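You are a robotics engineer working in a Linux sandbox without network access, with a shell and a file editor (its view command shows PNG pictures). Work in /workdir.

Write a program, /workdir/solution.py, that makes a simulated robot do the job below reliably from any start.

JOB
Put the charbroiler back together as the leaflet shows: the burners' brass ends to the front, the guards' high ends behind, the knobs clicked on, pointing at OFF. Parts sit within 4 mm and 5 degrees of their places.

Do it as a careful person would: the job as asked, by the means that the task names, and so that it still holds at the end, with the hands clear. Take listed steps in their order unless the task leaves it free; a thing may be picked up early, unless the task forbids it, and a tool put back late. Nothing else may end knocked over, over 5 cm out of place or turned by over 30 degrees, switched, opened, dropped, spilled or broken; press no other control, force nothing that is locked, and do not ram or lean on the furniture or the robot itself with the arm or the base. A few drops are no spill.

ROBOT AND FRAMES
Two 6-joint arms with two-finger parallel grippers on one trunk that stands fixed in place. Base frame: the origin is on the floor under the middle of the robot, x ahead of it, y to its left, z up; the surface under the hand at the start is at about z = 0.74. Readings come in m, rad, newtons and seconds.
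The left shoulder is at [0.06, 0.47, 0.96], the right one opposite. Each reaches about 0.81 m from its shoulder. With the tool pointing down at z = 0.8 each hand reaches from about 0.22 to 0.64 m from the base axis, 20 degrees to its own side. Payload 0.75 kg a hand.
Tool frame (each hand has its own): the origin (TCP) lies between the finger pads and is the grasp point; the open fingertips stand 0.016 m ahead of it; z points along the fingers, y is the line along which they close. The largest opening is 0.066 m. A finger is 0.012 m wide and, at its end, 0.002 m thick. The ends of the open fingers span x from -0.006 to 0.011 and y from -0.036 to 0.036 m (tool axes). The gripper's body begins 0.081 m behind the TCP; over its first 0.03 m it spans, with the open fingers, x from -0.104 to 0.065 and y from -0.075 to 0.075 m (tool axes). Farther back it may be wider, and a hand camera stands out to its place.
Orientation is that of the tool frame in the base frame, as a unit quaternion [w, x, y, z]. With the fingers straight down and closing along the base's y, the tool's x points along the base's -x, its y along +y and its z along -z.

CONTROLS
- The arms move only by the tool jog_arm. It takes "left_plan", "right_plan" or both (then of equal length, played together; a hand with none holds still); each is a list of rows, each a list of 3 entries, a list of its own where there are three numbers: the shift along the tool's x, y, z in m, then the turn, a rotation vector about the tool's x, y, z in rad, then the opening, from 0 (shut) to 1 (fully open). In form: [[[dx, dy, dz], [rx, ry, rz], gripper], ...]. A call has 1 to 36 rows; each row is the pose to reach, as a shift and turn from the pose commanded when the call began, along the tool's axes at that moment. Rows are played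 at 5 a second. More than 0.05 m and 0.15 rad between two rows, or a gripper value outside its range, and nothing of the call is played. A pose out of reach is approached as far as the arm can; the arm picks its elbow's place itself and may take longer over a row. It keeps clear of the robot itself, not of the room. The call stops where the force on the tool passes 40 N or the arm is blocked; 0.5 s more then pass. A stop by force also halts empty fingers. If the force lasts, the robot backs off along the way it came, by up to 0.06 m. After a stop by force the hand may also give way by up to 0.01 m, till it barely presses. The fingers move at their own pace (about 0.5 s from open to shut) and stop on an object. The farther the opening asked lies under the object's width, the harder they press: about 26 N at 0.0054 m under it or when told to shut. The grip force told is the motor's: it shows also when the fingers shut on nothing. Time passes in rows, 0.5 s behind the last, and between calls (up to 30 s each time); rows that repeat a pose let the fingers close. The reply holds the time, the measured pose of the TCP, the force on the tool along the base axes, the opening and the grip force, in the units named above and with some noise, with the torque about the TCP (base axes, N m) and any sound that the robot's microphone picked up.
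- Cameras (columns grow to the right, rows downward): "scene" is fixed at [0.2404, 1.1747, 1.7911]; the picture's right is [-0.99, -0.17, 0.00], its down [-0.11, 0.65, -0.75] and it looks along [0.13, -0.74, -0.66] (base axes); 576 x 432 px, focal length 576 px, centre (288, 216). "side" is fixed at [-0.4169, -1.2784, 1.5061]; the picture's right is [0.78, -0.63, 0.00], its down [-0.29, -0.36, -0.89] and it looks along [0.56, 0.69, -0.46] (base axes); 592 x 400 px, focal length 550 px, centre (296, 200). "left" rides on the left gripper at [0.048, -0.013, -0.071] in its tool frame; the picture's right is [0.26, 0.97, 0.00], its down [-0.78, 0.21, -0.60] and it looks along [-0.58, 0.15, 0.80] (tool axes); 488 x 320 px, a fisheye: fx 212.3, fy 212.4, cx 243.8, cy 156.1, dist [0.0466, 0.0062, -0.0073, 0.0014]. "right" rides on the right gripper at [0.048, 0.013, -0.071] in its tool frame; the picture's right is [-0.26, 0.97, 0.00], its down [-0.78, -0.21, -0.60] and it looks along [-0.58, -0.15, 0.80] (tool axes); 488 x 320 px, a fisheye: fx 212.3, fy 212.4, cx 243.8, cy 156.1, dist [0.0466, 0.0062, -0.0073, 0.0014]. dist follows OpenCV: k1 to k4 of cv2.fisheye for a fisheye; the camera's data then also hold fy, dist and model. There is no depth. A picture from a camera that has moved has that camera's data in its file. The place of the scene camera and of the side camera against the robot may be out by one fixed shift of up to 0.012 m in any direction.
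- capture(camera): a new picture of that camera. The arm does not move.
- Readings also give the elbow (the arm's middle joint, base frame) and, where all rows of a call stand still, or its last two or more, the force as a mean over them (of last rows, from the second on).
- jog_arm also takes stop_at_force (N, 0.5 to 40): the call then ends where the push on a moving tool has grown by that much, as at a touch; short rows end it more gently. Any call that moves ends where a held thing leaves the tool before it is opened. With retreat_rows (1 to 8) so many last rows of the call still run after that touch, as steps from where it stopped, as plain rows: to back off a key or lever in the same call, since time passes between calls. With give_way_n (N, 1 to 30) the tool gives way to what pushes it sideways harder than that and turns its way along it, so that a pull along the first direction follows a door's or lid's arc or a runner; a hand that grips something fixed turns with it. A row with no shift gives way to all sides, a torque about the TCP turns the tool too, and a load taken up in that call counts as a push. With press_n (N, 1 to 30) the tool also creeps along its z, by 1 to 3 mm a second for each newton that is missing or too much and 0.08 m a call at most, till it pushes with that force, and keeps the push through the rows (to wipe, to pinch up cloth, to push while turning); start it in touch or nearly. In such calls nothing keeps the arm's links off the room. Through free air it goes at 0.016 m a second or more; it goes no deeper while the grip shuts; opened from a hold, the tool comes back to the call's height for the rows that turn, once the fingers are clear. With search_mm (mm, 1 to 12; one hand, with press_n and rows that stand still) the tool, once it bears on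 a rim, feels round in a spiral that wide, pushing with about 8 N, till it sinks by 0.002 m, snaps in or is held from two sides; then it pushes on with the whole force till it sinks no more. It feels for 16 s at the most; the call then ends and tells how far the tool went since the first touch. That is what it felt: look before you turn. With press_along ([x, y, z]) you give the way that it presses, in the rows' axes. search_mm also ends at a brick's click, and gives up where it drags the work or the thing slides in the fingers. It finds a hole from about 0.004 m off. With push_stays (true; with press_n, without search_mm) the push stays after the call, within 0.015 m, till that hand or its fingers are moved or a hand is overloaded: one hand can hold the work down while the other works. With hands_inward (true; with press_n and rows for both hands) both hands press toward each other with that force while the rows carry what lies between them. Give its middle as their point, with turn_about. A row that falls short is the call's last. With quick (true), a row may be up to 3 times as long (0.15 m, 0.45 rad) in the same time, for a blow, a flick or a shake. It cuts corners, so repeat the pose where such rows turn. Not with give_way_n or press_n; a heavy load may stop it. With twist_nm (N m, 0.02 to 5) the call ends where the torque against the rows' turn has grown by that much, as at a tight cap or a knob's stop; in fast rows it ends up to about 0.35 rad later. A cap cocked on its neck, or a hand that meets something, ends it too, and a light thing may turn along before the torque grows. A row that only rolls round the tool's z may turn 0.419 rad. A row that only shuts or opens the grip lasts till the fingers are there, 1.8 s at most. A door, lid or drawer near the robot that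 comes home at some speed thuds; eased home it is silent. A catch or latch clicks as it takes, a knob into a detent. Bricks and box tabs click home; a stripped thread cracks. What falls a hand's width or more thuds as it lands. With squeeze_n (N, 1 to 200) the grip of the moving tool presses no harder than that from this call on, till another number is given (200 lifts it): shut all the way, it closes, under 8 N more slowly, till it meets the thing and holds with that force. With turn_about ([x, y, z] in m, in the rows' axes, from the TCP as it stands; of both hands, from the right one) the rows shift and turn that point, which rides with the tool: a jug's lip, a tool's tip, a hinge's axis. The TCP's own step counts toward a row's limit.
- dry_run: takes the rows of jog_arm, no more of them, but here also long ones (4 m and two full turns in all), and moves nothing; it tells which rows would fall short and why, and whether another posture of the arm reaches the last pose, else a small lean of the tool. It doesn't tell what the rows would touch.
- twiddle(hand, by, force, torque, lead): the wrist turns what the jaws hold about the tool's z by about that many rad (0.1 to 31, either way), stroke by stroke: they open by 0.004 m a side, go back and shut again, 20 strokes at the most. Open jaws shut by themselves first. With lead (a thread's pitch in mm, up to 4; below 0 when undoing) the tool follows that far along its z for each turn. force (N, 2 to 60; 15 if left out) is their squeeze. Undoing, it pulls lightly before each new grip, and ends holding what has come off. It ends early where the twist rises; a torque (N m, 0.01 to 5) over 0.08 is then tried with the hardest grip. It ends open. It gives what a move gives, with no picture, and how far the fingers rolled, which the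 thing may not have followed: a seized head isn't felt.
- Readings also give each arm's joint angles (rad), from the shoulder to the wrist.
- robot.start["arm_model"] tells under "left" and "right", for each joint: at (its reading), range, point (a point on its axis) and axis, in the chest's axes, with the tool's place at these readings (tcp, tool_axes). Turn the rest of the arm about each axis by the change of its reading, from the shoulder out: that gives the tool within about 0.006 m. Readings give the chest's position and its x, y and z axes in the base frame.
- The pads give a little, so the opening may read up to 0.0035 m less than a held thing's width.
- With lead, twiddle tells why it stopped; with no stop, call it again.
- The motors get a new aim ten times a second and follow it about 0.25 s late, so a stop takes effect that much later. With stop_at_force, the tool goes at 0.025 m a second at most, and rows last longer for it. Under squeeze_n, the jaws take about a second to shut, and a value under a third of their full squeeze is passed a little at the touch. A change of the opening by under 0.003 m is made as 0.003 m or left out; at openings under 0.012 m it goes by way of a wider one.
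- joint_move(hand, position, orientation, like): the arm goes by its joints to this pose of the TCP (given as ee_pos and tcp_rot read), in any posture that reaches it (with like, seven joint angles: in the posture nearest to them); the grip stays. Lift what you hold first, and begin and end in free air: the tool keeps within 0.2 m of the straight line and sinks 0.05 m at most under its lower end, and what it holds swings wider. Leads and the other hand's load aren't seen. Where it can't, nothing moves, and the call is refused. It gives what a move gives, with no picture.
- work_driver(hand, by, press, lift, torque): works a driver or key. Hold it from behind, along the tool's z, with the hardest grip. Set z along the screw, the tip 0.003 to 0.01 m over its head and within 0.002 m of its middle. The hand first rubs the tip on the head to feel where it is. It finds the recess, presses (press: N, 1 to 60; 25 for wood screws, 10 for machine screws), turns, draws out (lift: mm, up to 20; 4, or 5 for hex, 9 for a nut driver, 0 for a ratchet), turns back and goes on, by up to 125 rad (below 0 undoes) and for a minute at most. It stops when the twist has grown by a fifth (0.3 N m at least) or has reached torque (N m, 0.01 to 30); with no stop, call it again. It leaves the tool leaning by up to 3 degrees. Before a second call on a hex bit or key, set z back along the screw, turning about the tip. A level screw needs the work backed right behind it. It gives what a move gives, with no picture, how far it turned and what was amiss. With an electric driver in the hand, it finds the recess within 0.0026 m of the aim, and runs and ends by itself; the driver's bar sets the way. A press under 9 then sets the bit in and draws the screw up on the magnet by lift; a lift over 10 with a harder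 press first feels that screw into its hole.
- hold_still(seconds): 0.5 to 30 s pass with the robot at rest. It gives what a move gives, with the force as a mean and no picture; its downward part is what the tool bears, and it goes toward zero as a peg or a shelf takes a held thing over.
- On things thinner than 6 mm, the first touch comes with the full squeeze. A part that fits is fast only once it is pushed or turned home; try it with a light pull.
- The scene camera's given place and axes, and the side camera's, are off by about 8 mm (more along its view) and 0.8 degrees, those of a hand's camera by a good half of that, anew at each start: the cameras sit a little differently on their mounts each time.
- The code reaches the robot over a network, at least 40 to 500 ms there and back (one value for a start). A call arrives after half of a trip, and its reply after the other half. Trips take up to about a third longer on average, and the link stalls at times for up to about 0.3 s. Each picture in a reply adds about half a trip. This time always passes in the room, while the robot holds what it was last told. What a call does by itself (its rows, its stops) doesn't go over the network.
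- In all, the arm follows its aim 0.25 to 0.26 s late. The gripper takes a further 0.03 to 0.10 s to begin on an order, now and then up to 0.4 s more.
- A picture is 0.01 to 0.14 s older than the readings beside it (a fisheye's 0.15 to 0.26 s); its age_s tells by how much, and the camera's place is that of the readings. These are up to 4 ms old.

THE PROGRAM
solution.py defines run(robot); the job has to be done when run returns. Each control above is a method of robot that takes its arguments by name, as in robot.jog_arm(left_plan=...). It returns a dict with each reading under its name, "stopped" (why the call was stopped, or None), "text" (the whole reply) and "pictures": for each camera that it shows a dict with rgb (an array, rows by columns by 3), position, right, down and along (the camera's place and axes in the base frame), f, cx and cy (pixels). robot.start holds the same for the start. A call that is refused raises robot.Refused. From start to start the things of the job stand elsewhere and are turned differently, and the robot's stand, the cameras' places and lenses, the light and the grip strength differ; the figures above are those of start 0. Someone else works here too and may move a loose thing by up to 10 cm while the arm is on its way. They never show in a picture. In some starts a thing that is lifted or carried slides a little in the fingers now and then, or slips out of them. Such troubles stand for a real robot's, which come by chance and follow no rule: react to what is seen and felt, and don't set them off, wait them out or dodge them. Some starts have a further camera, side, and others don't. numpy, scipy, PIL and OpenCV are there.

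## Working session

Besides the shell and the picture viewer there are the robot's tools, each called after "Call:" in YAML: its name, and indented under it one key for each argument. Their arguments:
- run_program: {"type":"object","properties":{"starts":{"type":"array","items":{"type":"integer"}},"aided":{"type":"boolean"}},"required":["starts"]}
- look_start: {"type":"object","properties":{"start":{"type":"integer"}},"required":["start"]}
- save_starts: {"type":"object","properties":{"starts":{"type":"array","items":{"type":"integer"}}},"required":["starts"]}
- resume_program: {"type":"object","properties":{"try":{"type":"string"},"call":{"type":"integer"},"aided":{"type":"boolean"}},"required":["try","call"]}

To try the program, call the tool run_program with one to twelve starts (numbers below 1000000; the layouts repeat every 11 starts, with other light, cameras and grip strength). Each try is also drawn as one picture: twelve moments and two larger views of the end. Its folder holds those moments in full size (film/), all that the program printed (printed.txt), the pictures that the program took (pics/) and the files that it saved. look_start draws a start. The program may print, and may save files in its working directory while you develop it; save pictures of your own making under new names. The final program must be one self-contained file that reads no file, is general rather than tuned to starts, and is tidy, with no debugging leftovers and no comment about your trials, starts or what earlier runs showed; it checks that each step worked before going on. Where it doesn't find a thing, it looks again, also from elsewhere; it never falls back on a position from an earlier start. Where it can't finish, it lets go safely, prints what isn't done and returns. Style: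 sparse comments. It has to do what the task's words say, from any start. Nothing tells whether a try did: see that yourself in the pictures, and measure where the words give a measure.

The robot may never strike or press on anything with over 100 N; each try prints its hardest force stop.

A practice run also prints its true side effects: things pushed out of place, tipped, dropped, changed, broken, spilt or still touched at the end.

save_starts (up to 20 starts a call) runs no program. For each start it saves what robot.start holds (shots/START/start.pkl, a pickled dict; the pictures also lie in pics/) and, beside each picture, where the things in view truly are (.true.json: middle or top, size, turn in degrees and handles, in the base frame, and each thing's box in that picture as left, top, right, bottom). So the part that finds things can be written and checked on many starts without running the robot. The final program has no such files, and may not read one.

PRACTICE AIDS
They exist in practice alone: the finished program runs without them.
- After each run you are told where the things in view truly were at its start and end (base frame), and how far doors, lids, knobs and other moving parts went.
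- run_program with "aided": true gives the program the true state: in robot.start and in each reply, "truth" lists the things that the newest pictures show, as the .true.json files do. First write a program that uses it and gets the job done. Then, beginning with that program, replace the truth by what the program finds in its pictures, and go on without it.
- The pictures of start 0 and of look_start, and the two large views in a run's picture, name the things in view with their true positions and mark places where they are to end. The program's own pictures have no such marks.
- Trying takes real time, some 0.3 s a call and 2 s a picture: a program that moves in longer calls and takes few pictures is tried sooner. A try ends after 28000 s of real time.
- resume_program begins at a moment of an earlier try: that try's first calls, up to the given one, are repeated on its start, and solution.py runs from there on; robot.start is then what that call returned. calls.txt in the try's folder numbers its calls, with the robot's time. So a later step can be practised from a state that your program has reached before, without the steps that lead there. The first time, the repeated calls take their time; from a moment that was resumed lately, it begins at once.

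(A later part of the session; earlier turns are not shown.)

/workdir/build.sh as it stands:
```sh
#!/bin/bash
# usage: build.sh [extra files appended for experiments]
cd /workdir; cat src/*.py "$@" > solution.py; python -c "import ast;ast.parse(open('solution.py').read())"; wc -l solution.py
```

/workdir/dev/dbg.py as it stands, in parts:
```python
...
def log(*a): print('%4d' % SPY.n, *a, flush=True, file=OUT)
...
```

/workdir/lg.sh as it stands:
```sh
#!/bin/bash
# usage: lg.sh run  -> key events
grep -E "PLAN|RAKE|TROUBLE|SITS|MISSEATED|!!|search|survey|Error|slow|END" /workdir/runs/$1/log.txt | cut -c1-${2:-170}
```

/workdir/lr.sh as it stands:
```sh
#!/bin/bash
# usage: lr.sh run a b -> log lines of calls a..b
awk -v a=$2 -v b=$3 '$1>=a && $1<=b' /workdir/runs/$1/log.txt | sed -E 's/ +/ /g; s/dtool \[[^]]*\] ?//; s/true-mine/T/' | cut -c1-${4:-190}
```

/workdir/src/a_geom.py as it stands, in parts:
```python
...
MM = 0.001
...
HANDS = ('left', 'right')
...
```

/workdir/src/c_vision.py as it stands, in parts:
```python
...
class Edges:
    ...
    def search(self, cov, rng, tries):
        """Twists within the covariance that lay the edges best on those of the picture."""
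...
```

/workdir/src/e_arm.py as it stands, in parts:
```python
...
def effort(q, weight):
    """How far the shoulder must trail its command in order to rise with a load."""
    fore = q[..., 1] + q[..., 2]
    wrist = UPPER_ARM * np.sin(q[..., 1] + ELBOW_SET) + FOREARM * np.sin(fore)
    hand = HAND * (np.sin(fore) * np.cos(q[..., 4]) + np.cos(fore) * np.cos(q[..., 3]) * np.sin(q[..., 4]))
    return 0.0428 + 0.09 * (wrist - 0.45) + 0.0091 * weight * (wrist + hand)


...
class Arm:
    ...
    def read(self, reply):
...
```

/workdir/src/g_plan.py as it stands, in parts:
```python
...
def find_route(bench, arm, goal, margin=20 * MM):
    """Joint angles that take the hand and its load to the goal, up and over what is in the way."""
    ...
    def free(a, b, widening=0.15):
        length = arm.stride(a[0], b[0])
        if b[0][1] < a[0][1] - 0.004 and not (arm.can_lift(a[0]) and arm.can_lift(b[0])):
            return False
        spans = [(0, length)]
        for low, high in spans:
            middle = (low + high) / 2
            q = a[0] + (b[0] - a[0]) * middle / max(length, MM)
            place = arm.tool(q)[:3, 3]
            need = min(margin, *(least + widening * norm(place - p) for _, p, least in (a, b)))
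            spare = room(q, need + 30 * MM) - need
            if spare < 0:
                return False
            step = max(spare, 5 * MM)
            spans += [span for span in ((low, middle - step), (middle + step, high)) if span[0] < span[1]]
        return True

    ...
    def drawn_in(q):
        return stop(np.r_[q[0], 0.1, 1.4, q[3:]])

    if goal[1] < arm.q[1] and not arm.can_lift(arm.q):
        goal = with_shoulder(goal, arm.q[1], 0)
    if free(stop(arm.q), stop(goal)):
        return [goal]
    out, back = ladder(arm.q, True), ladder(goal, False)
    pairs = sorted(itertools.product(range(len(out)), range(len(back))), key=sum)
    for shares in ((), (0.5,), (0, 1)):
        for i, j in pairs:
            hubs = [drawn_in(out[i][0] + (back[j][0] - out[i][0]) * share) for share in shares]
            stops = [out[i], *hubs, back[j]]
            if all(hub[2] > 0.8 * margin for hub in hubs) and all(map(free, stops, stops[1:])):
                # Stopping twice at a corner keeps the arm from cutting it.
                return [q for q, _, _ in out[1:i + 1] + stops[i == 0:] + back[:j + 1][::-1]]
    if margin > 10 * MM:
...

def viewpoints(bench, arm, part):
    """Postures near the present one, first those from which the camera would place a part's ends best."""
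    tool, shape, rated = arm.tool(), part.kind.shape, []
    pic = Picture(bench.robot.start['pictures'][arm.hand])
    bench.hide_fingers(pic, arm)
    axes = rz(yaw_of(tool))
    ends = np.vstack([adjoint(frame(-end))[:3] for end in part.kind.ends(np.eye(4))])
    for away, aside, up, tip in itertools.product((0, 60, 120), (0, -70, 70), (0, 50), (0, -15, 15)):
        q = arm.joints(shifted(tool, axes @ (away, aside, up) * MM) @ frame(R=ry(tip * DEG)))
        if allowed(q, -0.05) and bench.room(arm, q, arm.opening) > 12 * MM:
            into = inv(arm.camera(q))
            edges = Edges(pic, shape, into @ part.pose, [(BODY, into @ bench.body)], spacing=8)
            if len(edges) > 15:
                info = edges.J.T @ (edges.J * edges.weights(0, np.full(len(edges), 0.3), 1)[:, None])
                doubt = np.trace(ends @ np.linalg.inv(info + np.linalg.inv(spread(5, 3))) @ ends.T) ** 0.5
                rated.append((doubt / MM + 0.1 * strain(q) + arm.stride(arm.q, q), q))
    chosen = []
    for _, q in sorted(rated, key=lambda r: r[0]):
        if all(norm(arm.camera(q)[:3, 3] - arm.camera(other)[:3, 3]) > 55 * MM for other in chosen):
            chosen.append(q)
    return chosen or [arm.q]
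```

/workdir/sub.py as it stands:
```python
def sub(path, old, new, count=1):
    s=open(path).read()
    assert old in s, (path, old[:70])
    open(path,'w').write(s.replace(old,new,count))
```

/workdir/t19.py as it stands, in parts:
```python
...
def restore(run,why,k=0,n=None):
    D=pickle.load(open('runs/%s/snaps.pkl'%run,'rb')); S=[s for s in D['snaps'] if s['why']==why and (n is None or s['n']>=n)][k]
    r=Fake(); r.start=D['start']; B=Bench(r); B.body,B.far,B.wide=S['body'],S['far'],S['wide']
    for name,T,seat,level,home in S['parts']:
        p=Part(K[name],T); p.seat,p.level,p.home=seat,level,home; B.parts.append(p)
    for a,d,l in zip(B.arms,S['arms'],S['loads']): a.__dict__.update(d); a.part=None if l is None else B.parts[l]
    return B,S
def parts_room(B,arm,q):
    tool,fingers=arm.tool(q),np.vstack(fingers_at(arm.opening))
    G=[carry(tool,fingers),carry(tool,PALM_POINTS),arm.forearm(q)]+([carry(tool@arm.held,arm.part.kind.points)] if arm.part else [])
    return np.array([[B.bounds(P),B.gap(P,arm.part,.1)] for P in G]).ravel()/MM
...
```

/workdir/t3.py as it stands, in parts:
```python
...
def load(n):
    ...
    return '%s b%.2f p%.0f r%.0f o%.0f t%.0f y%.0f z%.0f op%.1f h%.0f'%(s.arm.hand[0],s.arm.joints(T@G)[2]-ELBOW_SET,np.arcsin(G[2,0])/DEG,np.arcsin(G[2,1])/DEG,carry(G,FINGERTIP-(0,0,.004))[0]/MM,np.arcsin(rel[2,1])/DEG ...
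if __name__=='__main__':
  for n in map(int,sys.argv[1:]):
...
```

```bash
cd /workdir && ./lg.sh 025_start28 170 | tail -60
```

```text
 342 PLAN radiant [553. 295. 789.] cost 3.7 0.9s seat 0 l p-8 r-1 o1 w52 t0 z0 op5.0 h50 | r p-16 r0 o-0 w52 t0 z0 op5.0 h50 | r p-16 r0 o-0 w52 t-7 z3 op3.5 h45
 351 PLAN radiant [333. -29. 820.] cost 1.2 1.0s seat 0 r p-16 r0 o-0 w52 t0 z0 op5.0 h50 | r p-16 r0 o-0 w52 t-7 z3 op3.5 h45
 366 PLAN radiant [333. -26. 870.] cost 1.1 0.2s seat 0 r p-16 r1 o-0 w52 t-7 z7 op3.5 h41
 395 SITS radiant [-1.7  0.6  0.   0.   0.   0.3] true-mine [ 2.4 -0.3 -0. ] yaw -0.3
 395 PLAN radiant [656. 377. 740.] cost 3.1 0.1s seat 2 l p40 r0 o14 w52 t0 z0 op5.0 h50 | l p40 r0 o14 w52 t7 z3 op6.9 h45
 412 PLAN radiant [653. 377. 787.] cost 1.0 0.1s seat 2 l p41 r0 o14 w52 t7 z3 op6.9 h45
 436 SITS radiant [-0.8 -1.2  0.   0.   0.  -0.1] true-mine [-0.9  0.5 -0. ] yaw 0.1
 436 PLAN grate [ 248. -355.  740.] cost inf 24.3s seat None 
 436 RAKE grate (array([48.3, 12.9,  0. ]), 0.056, False) [20, 16, 12]
 445 !! jog_arm stopped in row 6 (right hand): the force on the tool passed its limit at 40 N (the readings are from after the stop); the commanded pose is now the measur
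 445 TROUBLE the right arm was stopped: stopped in row 6 (right hand): the force on the tool passed its limit at 40 N (the readings are from after the stop); the commande
 446 PLAN grate [ 248. -354.  740.] cost inf 26.9s seat None 
 446 RAKE grate (array([48.3, 12.8,  0. ]), 0.056, False) [20, 16, 12]
 450 PLAN grate [ 261. -351.  740.] cost 2.4 0.9s seat 0 r p16 r0 o-0 w10 t11 z0 op5.0 h50 | r p16 r0 o-0 w10 t0 z0 op5.0 h50
 466 PLAN grate [ 258. -352.  794.] cost 0.0 0.1s seat 0 r p15 r0 o1 w10 t0 z0 op5.0 h50
 479 SITS grate [ 0.  -1.1  0.   0.   0.   0.4] true-mine [-0.7  0.3  0.7] yaw -0.4
 479 PLAN grate [ 373. -364.  740.] cost 5.6 0.3s seat 1 r p16 r0 o-0 w41 t0 z0 op5.0 h50 | r p16 r0 o-0 w41 t0 z0 op5.0 h50 | l p24 r0 o-0 w10 t0 z0 op5.0 h50 | l p24 r0
 490 PLAN grate [ 373. -364.  790.] cost 5.4 0.4s seat 1 r p16 r1 o0 w41 t0 z0 op5.0 h50 | l p24 r0 o-0 w10 t0 z0 op5.0 h50 | l p24 r0 o-0 w10 t0 z0 op5.0 h50
 503 PLAN grate [332. -29. 820.] cost 2.9 0.2s seat 1 l p24 r0 o-0 w10 t0 z0 op5.0 h50 | l p24 r0 o-0 w10 t0 z0 op5.0 h50
 515 PLAN grate [329. -26. 871.] cost 1.0 0.1s seat 1 l p23 r-0 o-0 w10 t0 z0 op5.0 h50
 578 SITS grate [-0.   0.5  0.   0.   0.   0.2] true-mine [ 0.7 -0.8  0.7] yaw -0.2
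 578 PLAN grate [ 486. -350.  740.] cost 0.4 0.1s seat 2 r p24 r0 o0 w41 t0 z0 op5.0 h50 | r p24 r0 o0 w41 t0 z0 op5.0 h26
 591 PLAN grate [ 484. -352.  791.] cost 0.0 0.1s seat 2 r p24 r-0 o1 w41 t0 z0 op5.0 h26
 606 SITS grate [-1.1  0.7  0.   0.   0.  -0.1] true-mine [0.8 0.  0.7] yaw 0.1
 606 PLAN grate [ 712. -428.  740.] cost inf 0.1s seat None 
 606 RAKE grate (array([-148.9,  -18.3,   -0. ]), 0, True) [4, 4, 0, 0, 0, 0]
 615 TROUBLE a grate did not follow the fingers
 627 search 1 found; missing {} [('grate', array([ 637., -436.]), 'true-mine [0.2 0.6 0.2] yaw 0.5')]
 627 PLAN grate [ 637. -436.  740.] cost inf 0.0s seat None 
 627 RAKE grate (array([-89.5,  -9.7,  -0. ]), 0.056, True) [0, 0, 0, 0]
 636 PLAN grate [ 550. -443.  740.] cost 5.2 0.2s seat 3 r p-8 r0 o-12 w41 t0 z0 op5.0 h50 | r p-8 r0 o-12 w41 t0 z0 op5.0 h50 | l p32 r0 o0 w41 t0 z0 op5.0 h50 | l p32 r
 648 PLAN grate [ 549. -443.  790.] cost 4.7 0.2s seat 3 r p-7 r0 o-11 w41 t0 z0 op5.0 h50 | l p32 r0 o0 w41 t0 z0 op5.0 h50 | l p32 r0 o0 w41 t0 z0 op5.0 h26
 658 PLAN grate [334. -27. 820.] cost 2.2 0.2s seat 3 l p32 r0 o0 w41 t0 z0 op5.0 h50 | l p32 r0 o0 w41 t0 z0 op5.0 h26
 672 PLAN grate [330. -24. 872.] cost 1.3 0.1s seat 3 l p32 r0 o-0 w41 t0 z0 op5.0 h26
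 695 SITS grate [ 1.   1.1  0.   0.   0.  -0. ] true-mine [-0.6  0.1  0.7] yaw 0.1
 695 PLAN grate [ 713. -326.  740.] cost inf 0.1s seat None 
 695 RAKE grate (array([-119.8,   -6.8,   -0. ]), 0, True) [36, 20, 4, 0, 0]
 705 PLAN grate [ 595. -335.  740.] cost 4.5 0.2s seat 4 r p40 r0 o-0 w41 t-11 z0 op5.0 h50 | r p40 r0 o-0 w41 t0 z0 op5.0 h26
 709 TROUBLE a grate is not where it was seen
 722 search 1 found; missing {} [('grate', array([ 637., -333.]), 'true-mine [ 0.6 -0.2  0.2] yaw -0.3')]
 722 PLAN grate [ 637. -333.  740.] cost inf 0.1s seat None 
 722 RAKE grate (array([-30.,  -1.,  -0.]), 0.056, True) [24, 4]
 732 PLAN grate [ 619. -331.  740.] cost 6.0 0.2s seat 4 r p40 r0 o-25 w10 t-11 z0 op5.0 h50 | r p40 r0 o-25 w10 t0 z0 op5.0 h26
 747 PLAN grate [ 619. -335.  776.] cost 0.0 0.1s seat 4 r p53 r0 o-28 w10 t0 z0 op5.0 h26
 748 !! jog_arm stopped in row 18 (right hand): the held thing left the tool; the commanded pose is now the measured one right joints allow a turn about the tool's z of: 
 748 TROUBLE a grate slipped out of the fingers
 765 search 1 found; missing {} [('grate', array([ 540., -285.]), 'true-mine [ 1.7 -0.2  0.2] yaw 0.4')]
 765 PLAN grate [ 540. -285.  740.] cost 3.1 0.7s seat 4 r p40 r0 o0 w41 t-6 z0 op5.0 h50 | r p40 r0 o0 w41 t0 z0 op5.0 h26
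 777 PLAN grate [ 538. -283.  790.] cost 0.3 0.1s seat 4 r p40 r-1 o-1 w41 t0 z0 op5.0 h26
 814 TROUBLE a grate keeps catching on its seat
 815 PLAN grate [529. -29. 904.] cost 1.1 0.1s seat 4 r p45 r-0 o3 w41 t0 z0 op3.5 h26
 872 MISSEATED grate [-0.3 -3.3  2.5 -0.8 -1.3 -0.4] true-mine [-0.1 -0.6 -1.7] yaw -0.6
 872 PLAN grate [529. -22. 858.] cost 2.7 0.2s seat 4 r p40 r0 o12 w41 t0 z0 op5.0 h50 | r p40 r0 o12 w41 t0 z0 op5.0 h26
 885 PLAN grate [527. -24. 900.] cost inf 0.1s seat None 
 885 PLAN grate [527. -24. 900.] cost inf 0.1s seat None 
 885 TROUBLE there is nowhere to put the grate
 886 PLAN grate [527. -22. 945.] cost inf 0.1s seat None 
 886 PLAN grate [527. -22. 945.] cost inf 0.1s seat None 
 886 PLAN grate [527. -22. 945.] cost inf 0.1s seat None 
 891 END sim 1731 s cpu 300 s
```

```bash
cd /workdir && ./lr.sh 025_start28 436 452 220; echo; ./lr.sh 025_start26 578 596 200; python3 t19.py 025_start26 | head -20
```

```text
 436 look body n943 s0.54 
 436 measure radiant True n298 s0.87 d [-0.8 -1.2 1.3 -0.1 -0.2 -0.1] T [-0.8 0.5 -1.4] yaw 0.1
 436 SITS radiant [-0.8 -1.2 0. 0. 0. -0.1] T [-0.9 0.5 -0. ] yaw 0.1
 436 PLAN grate [ 248. -355. 740.] cost inf 24.3s seat None 
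 436 RAKE grate (array([48.3, 12.9, 0. ]), 0.056, False) [20, 16, 12]
 441 look body n31 s0.65 
 441 measure grate True n982 s0.67 d [ 0.7 0.1 0. 0. 0. -0.1] T [-0.4 -1. 0.2] yaw -0.1
 443 creep err [ 0.6 1.5 -0.1] [-0.2 0.9 0.2]
 444 creep err [0.4 1.7 3.2] [0. 1. 0.3]
 445 !! jog_arm stopped in row 6 (right hand): the force on the tool passed its limit at 40 N (the readings are from after the stop); the commanded pose is now the measured one right joints allow a turn about the tool's 
 445 TROUBLE the right arm was stopped: stopped in row 6 (right hand): the force on the tool passed its limit at 40 N (the readings are from after the stop); the commanded pose is now the measured one
 446 creep err [-1.2 -0.8 0. ] [ 0.1 -0.6 0.1]
 446 PLAN grate [ 248. -354. 740.] cost inf 26.9s seat None 
 446 RAKE grate (array([48.3, 12.8, 0. ]), 0.056, False) [20, 16, 12]
 450 look body n35 s0.59 
 450 measure grate True n887 s0.68 d [ 3.2 -12.5 0. 0. 0. 0.4] T [-0.4 -0.5 0.2] yaw 0.5
 450 PLAN grate [ 261. -351. 740.] cost 2.4 0.9s seat 0 r p16 r0 o-0 w10 t11 z0 op5.0 h50 | r p16 r0 o-0 w10 t0 z0 op5.0 h50

 578 look body n587 s0.66 
 578 measure grate True n728 s0.56 d [ 0.4 0.3 0. 0. 0. -0.4] T [-1.1 -1.2 0.7] yaw 0.4
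 578 PLAN grate [383. -64. 820.] cost 4.9 0.3s seat 1 l p40 r0 o13 w10 t0 z0 op5.0 h50 | l p40 r0 o13 w10 t0 z0 op5.0 h50
 582 look body n490 s0.72 
 582 measure grate True n723 s0.64 d [-0.4 -0.3 0. 0. 0. 0.1] T [-0.7 -0.8 0.7] yaw 0.3
 583 creep err [ 0.6 0.4 -0.6] [ 0.5 0.6 -0.6]
 584 look body n360 s0.75 
 584 measure grate True n693 s0.59 d [ 0.3 0.3 0. 0. 0. -0.1] T [-1. -1.1 0.7] yaw 0.4
 587 creep err [-0.5 0.1 2.6] [-0.6 0.2 -0.1]
 588 creep err [ 0.5 0.1 -1.6] [-0.2 0.4 0.2]
 589 fingers 0.0 -> 10.8 F26 moved [ 0. -0.1 0. 0. 0. 0.1]
 590 creep err [-0. -0.6 -3.6] [0.3 3.7 0. ]
 591 creep err [ 1.7 2.3 -3.3] [ 3.4 10.4 -1.8]
 592 look body n381 s0.70 | load s0.52/3 d[ 1.4 0.1 -1.4 0.1 -0.4 -0. ] T [-1.2 -1.1 -0.6] yaw 0.4
 592 PLAN grate [380. -61. 865.] cost 1.8 0.2s seat 1 l p40 r0 o13 w10 t0 z0 op5.0 h50
 592 TROUBLE the left arm has no clear way
 593 creep err [ 0.3 0.5 -0.9] [ 1.1 2.6 -0.3]
 593 PLAN grate [387. -60. 908.] cost 1.8 0.2s seat 1 l p40 r0 o13 w10 t0 z0 op5.0 h50
 593 TROUBLE the left arm has no clear way
 594 creep err [ 0.7 -0. 2. ] [-0.3 -0.2 0.1]
 594 PLAN grate [399. -61. 954.] cost 1.8 0.1s seat 1 l p40 r0 o13 w10 t0 z0 op5.0 h50
 594 TROUBLE the left arm has no clear way
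 595 creep err [-0.4 -0. -1.4] [ 0.1 0.3 -0.1]
 595 PLAN grate [408. -61. 996.] cost 1.8 0.2s seat 1 l p40 r0 o13 w10 t0 z0 op5.0 h50
 595 TROUBLE the left arm has no clear way
 595 PLAN grate [408. -61. 996.] cost 1.8 0.2s seat 1 l p40 r0 o13 w10 t0 z0 op5.0 h50
 595 TROUBLE the left arm has no clear way
 595 PLAN grate [408. -61. 996.] cost 1.8 0.2s seat 1 l p40 r0 o13 w10 t0 z0 op5.0 h50
 595 TROUBLE the left arm has no clear way
 595 PLAN grate [408. -61. 996.] cost 1.8 0.2s seat 1 l p40 r0 o13 w10 t0 z0 op5.0 h50
 595 PLAN grate [408. -61. 996.] cost 2.5 0.1s seat None l p40 r0 o13 w10 t0 z0 op5.0 h50
[-0.86  0.68  1.25 -0.73  0.92 -2.11] [ 0.37 -0.04  0.89] [136.  51. 161.  37. 290. 100. 112.  30.]
[-0.86  0.65  1.21 -0.69  0.97 -2.17] [ 0.37 -0.04  0.92] [166.  74. 189.  44. 306. 100. 142.  36.]
[-0.86  0.62  1.16 -0.66  1.04 -2.22] [ 0.37 -0.04  0.95] [196.  97. 211.  64. 319. 100. 172.  42.]
[-0.86  0.6   1.09 -0.64  1.11 -2.28] [ 0.37 -0.04  0.98] [226. 100. 235.  90. 328. 100. 202.  58.]
[-0.86  0.59  1.01 -0.61  1.19 -2.34] [ 0.37 -0.04  1.01] [244. 100. 260. 100. 330. 100. 223.  79.]
[-0.86  0.59  0.9  -0.59  1.27 -2.4 ] [ 0.37 -0.04  1.04] [263. 100. 282. 100. 330. 100. 243. 100.]
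[-0.86  0.62  0.76 -0.58  1.37 -2.46] [ 0.37 -0.04  1.07] [285. 100. 305. 100. 325. 100. 264. 100.]
[-0.86  0.58  0.75 -0.57  1.42 -2.49] [ 0.36 -0.03  1.09] [299. 100. 321. 100. 332. 100. 278. 100.]
[-0.86  0.54  0.74 -0.57  1.46 -2.51] [ 0.35 -0.02  1.11] [311. 100. 334. 100. 340. 100. 290. 100.]
[-0.87  0.83  0.86  0.59  1.03  2.06] [0.56 0.04 0.93] [174.  39. 193.  42. 277. 100. 166.   8.]
[-0.87  0.82  0.79  0.56  1.1   2.12] [0.56 0.04 0.96] [204.  60. 223.  64. 280. 100. 196.  13.]
[-0.87  0.79  0.76  0.54  1.15  2.16] [0.55 0.05 0.98] [232.  82. 252.  89. 288. 100. 224.  17.]
[-0.87  0.74  0.76  0.53  1.2   2.19] [0.55 0.05 1.01] [259. 100. 278. 100. 298. 100. 250.  31.]
[-0.87  0.69  0.76  0.53  1.24  2.21] [0.54 0.06 1.04] [284. 100. 298. 100. 308. 100. 275.  54.]
[-0.87  0.65  0.75  0.52  1.27  2.24] [0.53 0.07 1.06] [307. 100. 309. 100. 318. 100. 299.  78.]
[-0.87  0.61  0.75  0.51  1.31  2.26] [0.53 0.08 1.08] [330. 100. 321. 100. 326. 100. 321. 100.]
[-0.87  0.57  0.75  0.51  1.35  2.28] [0.52 0.09 1.1 ] [350. 100. 332. 100. 334. 100. 342. 100.]
[-0.87  0.53  0.75  0.5   1.38  2.3 ] [0.51 0.1  1.12] [370. 100. 344. 100. 342. 100. 351. 100.]
```

```bash
cd /workdir && ./lr.sh 025_start28 777 890 150 | grep -v "creep" | head -80
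```

```text
 777 look body n155 s0.86 | load s0.52/3 d[-1.5 -0.3 0.4 -0.5 0.3 -0.2] T [ 0.2 -0.4 0.5] yaw 0.4
 777 PLAN grate [ 538. -283. 790.] cost 0.3 0.1s seat 4 r p40 r-1 o-1 w41 t0 z0 op5.0 h26
 779 look body n362 s0.59 | load s0.52/3 d[ 0.8 0.2 0.4 -0.4 0.3 -0.1] | x-1.5 y4.1,1.7 z24.5,23.8 T [ 0.8 -0.4 -0.4] yaw 0.6
 784 look body n394 s0.53 | load s0.52/3 d[ 0.2 0.1 -0. -0.2 -0.2 -0.2] | x0.2 y1.8,1.8 z16.3,17.3 T [ 1.2 -0.4 -0. ] yaw 0.0
 787 look body n386 s0.53 | load s0.52/3 d[ 0.2 0.1 -0.2 -0.1 -0.1 -0.1] | x0.4 y0.2,0.0 z16.4,18.1 T [ 1. -0.8 -0.5] yaw 0.1
 789 look body n358 s0.55 | load s0.51/3 d[-0.4 -0.1 -0.1 -0.1 0.1 -0.1] | x-0.3 y-1.0,0.2 z8.8,6.0 T [ 0.5 -0.5 -0.6] yaw -0.3
 792 look body n380 s0.54 | load s0.53/3 d[ 0.4 0. 0.1 -0. -0. -0.1] | x-0.0 y3.0,2.0 z15.4,15.6 T [ 0.4 -1.2 -0.8] yaw 0.3
 794 look body n382 s0.52 | load s0.50/3 d[ 0. 0. -0.1 -0.1 -0. -0. ] | x1.2 y0.3,0.9 z16.3,16.5 T [ 1.1 -1.2 -0.6] yaw -0.1
 799 look body n379 s0.52 | load s0.52/3 d[ 0.1 -0. -0. -0. -0. -0. ] | x1.6 y2.2,1.7 z15.8,16.5 T [ 0.7 -1.5 -1.4] yaw 0.1
 801 look body n363 s0.53 | load s0.48/3 d[ 0.9 0. 1. 0.4 -2.5 -0. ] | x-0.3 y-1.1,1.4 z2.6,12.8 T [ 2.1 -1.2 -0.9] yaw 0.4
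 804 look body n352 s0.58 | load s0.47/3 d[-0. 0.1 -0.1 0.1 0.1 0.1] | x-0.8 y-1.7,-1.5 z15.2,14.3 T [ 2.1 -1.3 -1. ] yaw -0.0
 806 look body n339 s0.60 | load s0.47/3 d[ 0. -0. 0.2 0.2 -0.3 0.1] | x-1.8 y-3.9,-2.5 z9.0,8.7 T [ 2.1 -1.7 -1.1] yaw -0.3
 810 look body n372 s0.56 | load s0.44/3 d[-0.2 0.1 -0.2 -0. 0.5 0.2] | x-0.8 y-0.8,-1.4 z15.8,14.1 T [ 2. -0.5 -1.2] yaw 0.2
 812 look body n375 s0.57 | load s0.47/3 d[ 0.1 0.1 -0. 0.2 -0.2 0.1] | x-0.3 y0.0,0.1 z14.2,13.8 T [ 1.7 -1.7 -1.3] yaw 0.0
 814 look body n370 s0.54 | load s0.42/3 d[ 0.5 -0.1 1.5 0.3 -3. 0.1] | x-2.1 y-0.6,-0.2 z1.2,13.1 T [ 3. -1.5 -1.4] yaw -0.1
 814 TROUBLE a grate keeps catching on its seat
 815 PLAN grate [529. -29. 904.] cost 1.1 0.1s seat 4 r p45 r-0 o3 w41 t0 z0 op3.5 h26
 817 look body n323 s0.67 | load s0.43/3 d[-0.3 -0. -0.4 0. 1.4 0.2] | x-2.1 y-6.6,-6.2 z25.2,20.8 T [ 3.2 -1.4 -0.2] yaw -0.1
 822 look body n373 s0.56 | load s0.46/3 d[ 0.1 0.1 -0. 0.2 -0.6 0.1] | x0.1 y-0.4,-0.4 z13.4,15.5 T [ 3.3 -1.2 -0.7] yaw 0.0
 823 look body n380 s0.56 | load s0.45/3 d[-0.1 -0. 0.4 0.1 -0.6 0.1] | x0.2 y-0.4,-0.1 z11.6,16.3 T [ 3.3 -1.4 -0.2] yaw -0.1
 828 look body n378 s0.57 | load s0.46/3 d[ 0.1 0. -0.3 0.1 0.5 0.1] | x-0.6 y0.9,-0.8 z18.0,13.8 T [ 2.8 -1.7 -0.2] yaw -0.6
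 830 look body n383 s0.55 | load s0.42/3 d[ 0.8 0. 0.9 0.2 -3.2 0.1] | x-0.7 y0.0,-0.9 z1.7,13.4 T [ 3.6 -1.4 -0.8] yaw 0.2
 835 look body n369 s0.62 | load s0.44/3 d[-0.3 0. -0.1 -0.1 0.7 0.2] | x-1.6 y0.2,-0.1 z16.4,12.8 T [ 3.8 -0.5 -0.9] yaw 0.1
 837 look body n362 s0.63 | load s0.44/3 d[ 0.3 0.2 -0.8 -0.2 0.7 0.2] | x-1.1 y3.0,0.2 z18.0,11.6 T [ 3.1 -1. -1. ] yaw 0.7
 842 look body n376 s0.59 | load s0.45/3 d[-0.3 -0.3 1.3 0.4 -2. -0.1] | x-1.4 y0.4,0.1 z9.8,18.0 T [ 4.2 -0.8 -0.1] yaw 0.1
 847 look body n374 s0.63 | load s0.44/3 d[-0.4 -0.1 -0.5 0. 0. -0. ] | x-0.7 y1.0,0.6 z14.7,14.3 T [ 3. -1.2 0.2] yaw 0.1
 849 look body n368 s0.60 | load s0.43/3 d[ 0.6 0. 0.8 0.2 -3.5 0.1] | x-1.9 y1.7,0.7 z1.0,13.7 T [ 3.8 -0.9 0.4] yaw 0.2
 852 look body n376 s0.59 | load s0.44/3 d[ 0.5 0.2 -1. -0.2 1.5 0.1] | x-2.6 y-0.7,-1.2 z19.1,13.0 T [ 3.6 -1.6 -1.3] yaw 0.1
 856 look body n377 s0.60 | load s0.43/3 d[ 0.2 0.2 -0.4 -0.3 0.6 0.2] | x-3.4 y-1.2,-2.9 z18.8,15.0 T [ 3.6 -1.6 -2.2] yaw 0.4
 858 look body n358 s0.63 | load s0.45/3 d[ 0.9 0.3 -0.5 1.3 -3.7 0. ] | x-1.6 y-4.2,-0.7 z9.2,23.1 T [ 3.6 -1.4 -2.4] yaw -0.8
 862 look body n362 s0.66 | load s0.47/3 d[ 0.1 0.1 -0.4 -0.4 1.4 0.2] | x-2.5 y0.3,-1.9 z19.5,13.0 T [ 3.5 -1.8 -3.5] yaw -0.5
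 864 look body n347 s0.66 | load s0.47/3 d[ 0.3 0.1 -0.3 0. -0.2 0. ] | x-3.5 y-2.2,-2.0 z6.8,6.7 T [ 2.9 -1.7 -3. ] yaw -0.0
 870 look body n674 s0.54 
 870 measure grate True n913 s0.40 d [-3.7 -3.2 -1. -0.1 -0.5 -0.1] T [ 3.2 -0.6 1.8] yaw -0.8
 872 look body n940 s0.55 
 872 measure grate True n969 s0.43 d [-0.3 -3.3 2.5 -0.8 -1.3 -0.4] T [-0.1 -0.6 -1.7] yaw -0.6
 872 MISSEATED grate [-0.3 -3.3 2.5 -0.8 -1.3 -0.4] T [-0.1 -0.6 -1.7] yaw -0.6
 872 PLAN grate [529. -22. 858.] cost 2.7 0.2s seat 4 r p40 r0 o12 w41 t0 z0 op5.0 h50 | r p40 r0 o12 w41 t0 z0 op5.0 h26
 875 look body n653 s0.57 
 875 measure grate True n1024 s0.39 d [-1.8 0.5 -0.1 0.6 0.3 -0.1] T [ 1.7 -1. -1.6] yaw -0.5
 877 look body n434 s0.56 
 877 measure grate True n1005 s0.38 d [ 0.2 0.6 -0.2 0. 0.1 -0.1] T [ 1.5 -1.6 -1.4] yaw -0.4
 882 fingers 0.0 -> 40.7 F28 moved [-0.2 0.2 0.2 -0. -0. -0. ]
 885 look body n540 s0.64 | load s0.39/12 d[ 0.2 0.2 3. -0. -3.6 0.2] T [ 3.4 -1.2 -1.6] yaw 0.7
 885 PLAN grate [527. -24. 900.] cost inf 0.1s seat None 
 885 PLAN grate [527. -24. 900.] cost inf 0.1s seat None 
 885 TROUBLE there is nowhere to put the grate
 886 PLAN grate [527. -22. 945.] cost inf 0.1s seat None 
 886 PLAN grate [527. -22. 945.] cost inf 0.1s seat None 
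 886 PLAN grate [527. -22. 945.] cost inf 0.1s seat None 
```

```bash
cd /workdir && cat > t30.py <<'E'
exec(open('t19.py').read().split("if __name__=='__main__'")[0])
np.set_printoptions(precision=2,suppress=True,linewidth=200)
B,S=restore(sys.argv[1],'route'); arm=B.arms[HANDS.index(S['hand'])]
print(arm.stall, effort(arm.q,arm.play.weight), effort(S['goal'],arm.play.weight), B.far, B.body[:2,3])
for s in np.linspace(0,1,11):
    for up in (0,):
        a=np.array([-0.86,0.58,0.75,-0.57,1.42,-2.49]); b=np.array([-0.87,0.57,0.75,0.51,1.35,2.28])
        q=a+(b-a)*s
        print(q, effort(q,arm.play.weight).round(4), parts_room(B,arm,q).round())
E
./build.sh && python3 t30.py 025_start26; sed -n 1,30p t3.py; cat t18.py
```

```text
1915 solution.py
0.071 0.0487272421207551 0.052693131378401356 {-1: np.float64(0.8640258445006803), 1: np.float64(0.7253997017436044)} [ 0.58 -0.06]
[-0.86  0.58  0.75 -0.57  1.42 -2.49] 0.0478 [297. 100. 320. 100. 332. 100. 275. 100.]
[-0.86  0.58  0.75 -0.46  1.41 -2.01] 0.0478 [300. 100. 316. 100. 333. 100. 244. 100.]
[-0.86  0.58  0.75 -0.35  1.41 -1.54] 0.0478 [306. 100. 317. 100. 333. 100. 212. 100.]
[-0.86  0.58  0.75 -0.25  1.4  -1.06] 0.0477 [314. 100. 323. 100. 333. 100. 195. 100.]
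[-0.86  0.58  0.75 -0.14  1.39 -0.58] 0.0477 [313. 100. 324. 100. 333. 100. 200. 100.]
[-0.86  0.57  0.75 -0.03  1.39 -0.11] 0.0477 [313. 100. 326. 100. 333. 100. 190.  40.]
[-0.87  0.57  0.75  0.08  1.38  0.37] 0.0476 [315. 100. 330. 100. 333. 100. 188.  20.]
[-0.87  0.57  0.75  0.19  1.37  0.85] 0.0476 [320. 100. 335. 100. 334. 100. 208.  56.]
[-0.87  0.57  0.75  0.29  1.36  1.33] 0.0476 [327. 100. 340. 100. 334. 100. 247. 100.]
[-0.87  0.57  0.75  0.4   1.36  1.8 ] 0.0476 [337. 100. 330. 100. 334. 100. 296. 100.]
[-0.87  0.57  0.75  0.51  1.35  2.28] 0.0475 [350. 100. 333. 100. 334. 100. 342. 100.]
exec(open('off.py').read())
import sys,os
K={k.name:k for k in KINDS}
def load(n):
    st,log=pickle.load(open(surveys()[n]+'/log.pkl','rb')); r=Fake(); r.start=st
    B=Bench(r); B.body,cal,parts=pickle.load(open('view/bench%d.pkl'%n,'rb'))
    for a,c in zip(B.arms,cal): a.mount,a.errors,a.cov=c
    B.parts=[Part(K[k],T) for k,T in parts]
    if n==11: B.parts.append(Part(GRATE,flat(.743,-.365,-70*DEG)))
    for s in SIDES: B.far[s]=max(p.points()[:,0].max() for p in B.parts if (p.pose[1,3]-B.body[1,3])*s>0)
    B.wide=max(.8,max(abs(p.points()[:,1]).max() for p in B.parts)+.02)
    return B
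def desc(s):
    G=s.grasp; T=s.pose; rel=inv(s.spot.pose)@T
    return '%s b%.2f p%.0f r%.0f o%.0f t%.0f y%.0f z%.0f op%.1f h%.0f'%(s.arm.hand[0],s.arm.joints(T@G)[2]-ELBOW_SET,np.arcsin(G[2,0])/DEG,np.arcsin(G[2,1])/DEG,carry(G,FINGERTIP-(0,0,.004))[0]/MM,np.arcsin(rel[2,1])/DEG,rel[1,3]/MM,rel[2,3]/MM,(s.opening-s.width)/2/MM,s.hover/MM)
if __name__=='__main__':
  for n in map(int,sys.argv[1:]):
    B=load(n); print('==',n,B.body[:2,3],B.far,B.wide)
    for kind in KINDS:
        if kind.name not in os.environ.get('K',kind.name):
            for k,p in enumerate([p for p in B.parts if p.kind is kind]): p.seat=k; p.pose=B.body@kind.seats[k]
        while True:
            todo=[p for p in B.parts if p.kind is kind and p.seat is None]
            if not todo: break
            free=[k for k in range(len(kind.seats)) if all(p.seat!=k for p in B.parts if p.kind is kind)]
            if kind is GRATE: free=[k for k in free if k//2==free[0]//2]
            t=time.time(); part=min(todo,key=lambda p:p.pose[0,3]); P=Plan(B,part,free)
            print(kind.name,'%.2f %.2f'%tuple(part.pose[:2,3]),'cost %.1f %.1fs'%(P.cost,time.time()-t),P.steps[-1].spot.seat if P.steps else None,' | '.join(desc(s) for s in P.steps[:1]+P.steps[-1:]),len(P.steps))
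            part.seat=P.steps[-1].spot.seat if P.steps else free[0]; part.pose=B.body@kind.seats[part.seat]
# kinematic dry run of the whole job: python3 t18.py 2 3 ...
exec(open('t3.py').read().split("if __name__")[0])
V=os.environ.get('V')
def move(a,path,pace=FAST,touching=False):
    a.q=np.array(path[-1]); a.command=chain(a.q)[0]
    if a.part: a.part.pose=a.tool()@a.held
Arm.move=move; Arm.anchor=lambda a:None; Arm.send=lambda a,*x,**k:{'text':'click','stopped':None}
PEND=[0]
def sf(a,w): a.opening=w if w or not PEND[0] else PEND[0]-1*MM; a.grip=w/.066
Arm.set_fingers=sf
def creep(a,goal,*x,**k):
    q=a.joints(goal)
    if not allowed(q,.08): raise Halted('cannot reach')
    if q[1]<a.q[1] and not a.can_lift(a.q): q=a.trimmed(goal,goal[:3,3],1.0)
    move(a,[q])
Arm.creep=creep
Bench.look=lambda b,a:None; Bench.measure=lambda *a,**k:True
ot=Job.take
def take(j,part,s):
    PEND[0]=s.width; ot(j,part,s); PEND[0]=0
Job.take=take
Job.press_on=lambda j,a,s:creep(a,s@inv(a.held))
Job.square_up=lambda *a:None; Arm.wrenched=lambda a:False
viewpoints=lambda b,a,p:[a.q]
ST=dict()
oroute=find_route
FAILS=[]
def find_route(b,a,goal,*x,**k):
    t=time.time()
    try: r=oroute(b,a,goal,*x,**k)
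    except Halted:
        print('  NO ROUTE',a.hand,a.part and a.part.kind.name,a.tool()[:3,3],a.tool(goal)[:3,3],'%.1fs'%(time.time()-t)); r=[goal]
    ST['route'].append(time.time()-t); return r
op=Plan.__init__
def pi(P,b,part,*a,**k):
    t=time.time(); op(P,b,part,*a,**k); ST['plan'].append(time.time()-t)
    if not any(x.part for x in b.arms):
        ST['txt'].append('%s%.0f%s'%(part.kind.name[:2],P.cost,'R' if len(P.steps)>2 else ''))
        if V: print(part.kind.name,'%.2f %.2f'%tuple(part.pose[:2,3]),'cost %.1f %.1fs'%(P.cost,time.time()-t),P.steps[-1].spot.seat if P.steps else None,' | '.join(desc(s) for s in P.steps[:1]+P.steps[-1:]),len(P.steps))
Plan.__init__=pi
ork=Job.rake
def rk(j,part,r): ST['txt'].append('<%.0f%s%s>'%(norm(r.shift)/MM,'L' if r.lengthwise else '','' if r.opening else 's')); ork(j,part,r)
Job.rake=rk
for n in map(int,sys.argv[1:]):
    J=Job.__new__(Job); J.bench=B=load(n); ST.update(route=[],plan=[],txt=[])
    for a in B.arms: move(a,[posture(a,*PARK)]); a.opening=.066
    for kind in KINDS:
        if kind.name not in os.environ.get('K',kind.name) or not J.install(kind):
            if kind.name in os.environ.get('K',kind.name): ST['txt'].append('FAIL')
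            for a in B.arms: a.hold(None); move(a,[posture(a,*PARK)])
            for p in J.loose(kind): p.seat=J.free_seats(kind)[0]; p.pose=B.body@kind.seats[p.seat]
    print(n,' '.join(ST['txt']),'| route %d %.0fs max %.1f plan %.0fs max %.1f'%(len(ST['route']),sum(ST['route']),max(ST['route']),sum(ST['plan']),max(ST['plan'])),flush=True)
```

```bash
cd /workdir && cat > t30.py <<'E'
exec(open('t19.py').read().split("if __name__=='__main__'")[0])
np.set_printoptions(precision=2,suppress=True,linewidth=200)
import inspect
src=open('src/g_plan.py').read(); src=src[src.index('def find_route'):src.index('def viewpoints')]
src=src.replace("    pairs = sorted(","    print('ladders',margin,[round(r[2]/MM) for r in out],[round(r[2]/MM) for r in back]); print(back[-1][0],out[-1][0])\n    pairs = sorted(")
src=src.replace("            if spare < 0:\n","            if spare < 0:\n                if widening==0 or SHOW: print('  blocked',q,round(need/MM,1),parts_room(B,arm,q).round())\n")
SHOW=len(sys.argv)>2
exec(src)
B,S=restore(sys.argv[1],'route'); arm=B.arms[HANDS.index(S['hand'])]
try: print(find_route(B,arm,S['goal']))
except Halted as e: print(e)
E
python3 t30.py 025_start26 | head -30
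```

```text
ladders 0.02 [19, 19, 19, 19, 19, 19, 19, 19, 19] [7, 12, 15, 19, 19, 19, 19, 19, 19]
[-0.87  0.52  0.75  0.5   1.39  2.31] [-0.86  0.54  0.74 -0.57  1.46 -2.51]
[array([-0.86,  0.65,  1.21, -0.69,  0.97, -2.17]), array([-0.86,  0.62,  1.16, -0.66,  1.04, -2.22]), array([-0.86,  0.6 ,  1.09, -0.64,  1.11, -2.28]), array([-0.86,  0.59,  1.01, -0.61,  1.19, -2.34]), array([-0.86,  0.59,  0.9 , -0.59,  1.27, -2.4 ]), array([-0.86,  0.62,  0.76, -0.58,  1.37, -2.46]), array([-0.86,  0.62,  0.76, -0.58,  1.37, -2.46]), array([-0.87,  0.52,  0.75,  0.5 ,  1.39,  2.31]), array([-0.87,  0.52,  0.75,  0.5 ,  1.39,  2.31]), array([-0.87,  0.56,  0.75,  0.51,  1.36,  2.29]), array([-0.87,  0.6 ,  0.75,  0.51,  1.32,  2.26]), array([-0.87,  0.65,  0.75,  0.52,  1.28,  2.24]), array([-0.87,  0.69,  0.76,  0.52,  1.24,  2.21]), array([-0.87,  0.74,  0.76,  0.53,  1.2 ,  2.19]), array([-0.87,  0.79,  0.76,  0.54,  1.15,  2.16]), array([-0.87,  0.82,  0.79,  0.56,  1.1 ,  2.12]), array([-0.87,  0.83,  0.86,  0.59,  1.03,  2.06])]
```

```bash
cd /workdir && python3 - <<'E'
from sub import sub
sub('t19.py',"a.part=None if l is None else B.parts[l]\n","a.part=None if l is None else B.parts[l]; a.play.weight=a.part.kind.weight if a.part else 0\n")
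E
python3 t30.py 025_start26 | head -30; grep -h "stall" runs/02[45]*/log.txt | head -3; python3 - <<'E'
import pickle,glob,numpy as np
for f in sorted(glob.glob('/workdir/runs/02[45]*/snaps.pkl')):
    D=pickle.load(open(f,'rb')); print(f.split('/')[-2],[round(a['stall'],4) for a in D['snaps'][-1]['arms']])
E
```

```text
ladders 0.02 [19, 19, 19, 19, 19, 19, 19, 19, 19] [7, 12, 15, 19, 19, 19, 19, 19, 19]
[-0.87  0.52  0.75  0.5   1.39  2.31] [-0.86  0.68  0.45 -0.56  1.58 -2.61]
ladders 0.01 [9, 9, 9, 9, 9, 9, 9, 9, 9] [7, 9, 9, 9, 9, 9, 9, 9, 9]
[-0.87  0.52  0.75  0.5   1.39  2.31] [-0.86  0.68  0.45 -0.56  1.58 -2.61]
the left arm has no clear way
024_start22 [0.071, 0.071]
024_start23 [0.071, 0.071]
024_start24 [np.float64(0.0684), 0.071]
024_start25 [0.071, 0.071]
025_start23 [0.071, 0.071]
025_start24 [0.071, 0.071]
025_start26 [0.071, 0.071]
025_start27 [0.071, 0.071]
025_start28 [np.float64(0.0667), 0.071]
```

```bash
cd /workdir && grep -E "TROUBLE.*(slipped|did not come)" runs/0[12]*/log.txt | cut -c1-110; grep -c "fingers 0.0" runs/0[12]*/log.txt | awk -F: '{s+=$2} END {print s" grasps"}'; python3 - <<'E'
import re,glob,numpy as np,collections
D=collections.defaultdict(list)
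for f in glob.glob('/workdir/runs/02[2-5]*/log.txt'):
    for l in open(f):
        m=re.search(r'measure (\w+) (True|False) n(\d+) s([\d.]+) d .*true-mine \[(.*)\]',l)
        if m:
            e=np.array(m[5].split(),float); D[m[1],np.hypot(*e[:2])<4].append(float(m[4]))
for k in sorted(D): print(k,len(D[k]),np.percentile(D[k],[0,2,10,50,90,100]).round(2))
E
```

```text
runs/024_start22/log.txt: 542 TROUBLE a grate slipped out of the fingers
runs/025_start24/log.txt: 816 TROUBLE a grate slipped out of the fingers
runs/025_start28/log.txt: 748 TROUBLE a grate slipped out of the fingers
296 grasps
('burner', np.False_) 2 [0.64 0.64 0.65 0.7  0.76 0.77]
('burner', np.True_) 138 [0.17 0.42 0.55 0.7  0.79 0.84]
('grate', np.False_) 5 [0.36 0.36 0.38 0.42 0.46 0.47]
('grate', np.True_) 164 [0.38 0.43 0.5  0.6  0.72 0.77]
('guard', np.False_) 1 [0.62 0.62 0.62 0.62 0.62 0.62]
('guard', np.True_) 110 [0.42 0.45 0.49 0.55 0.69 0.82]
('knob', np.True_) 28 [0.57 0.62 0.66 0.71 0.78 0.84]
('radiant', np.False_) 4 [0.09 0.09 0.09 0.22 0.71 0.86]
('radiant', np.True_) 124 [0.55 0.69 0.76 0.86 0.91 0.96]
('trough', np.False_) 3 [0.4  0.4  0.41 0.45 0.53 0.55]
('trough', np.True_) 17 [0.39 0.42 0.49 0.54 0.6  0.65]
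```

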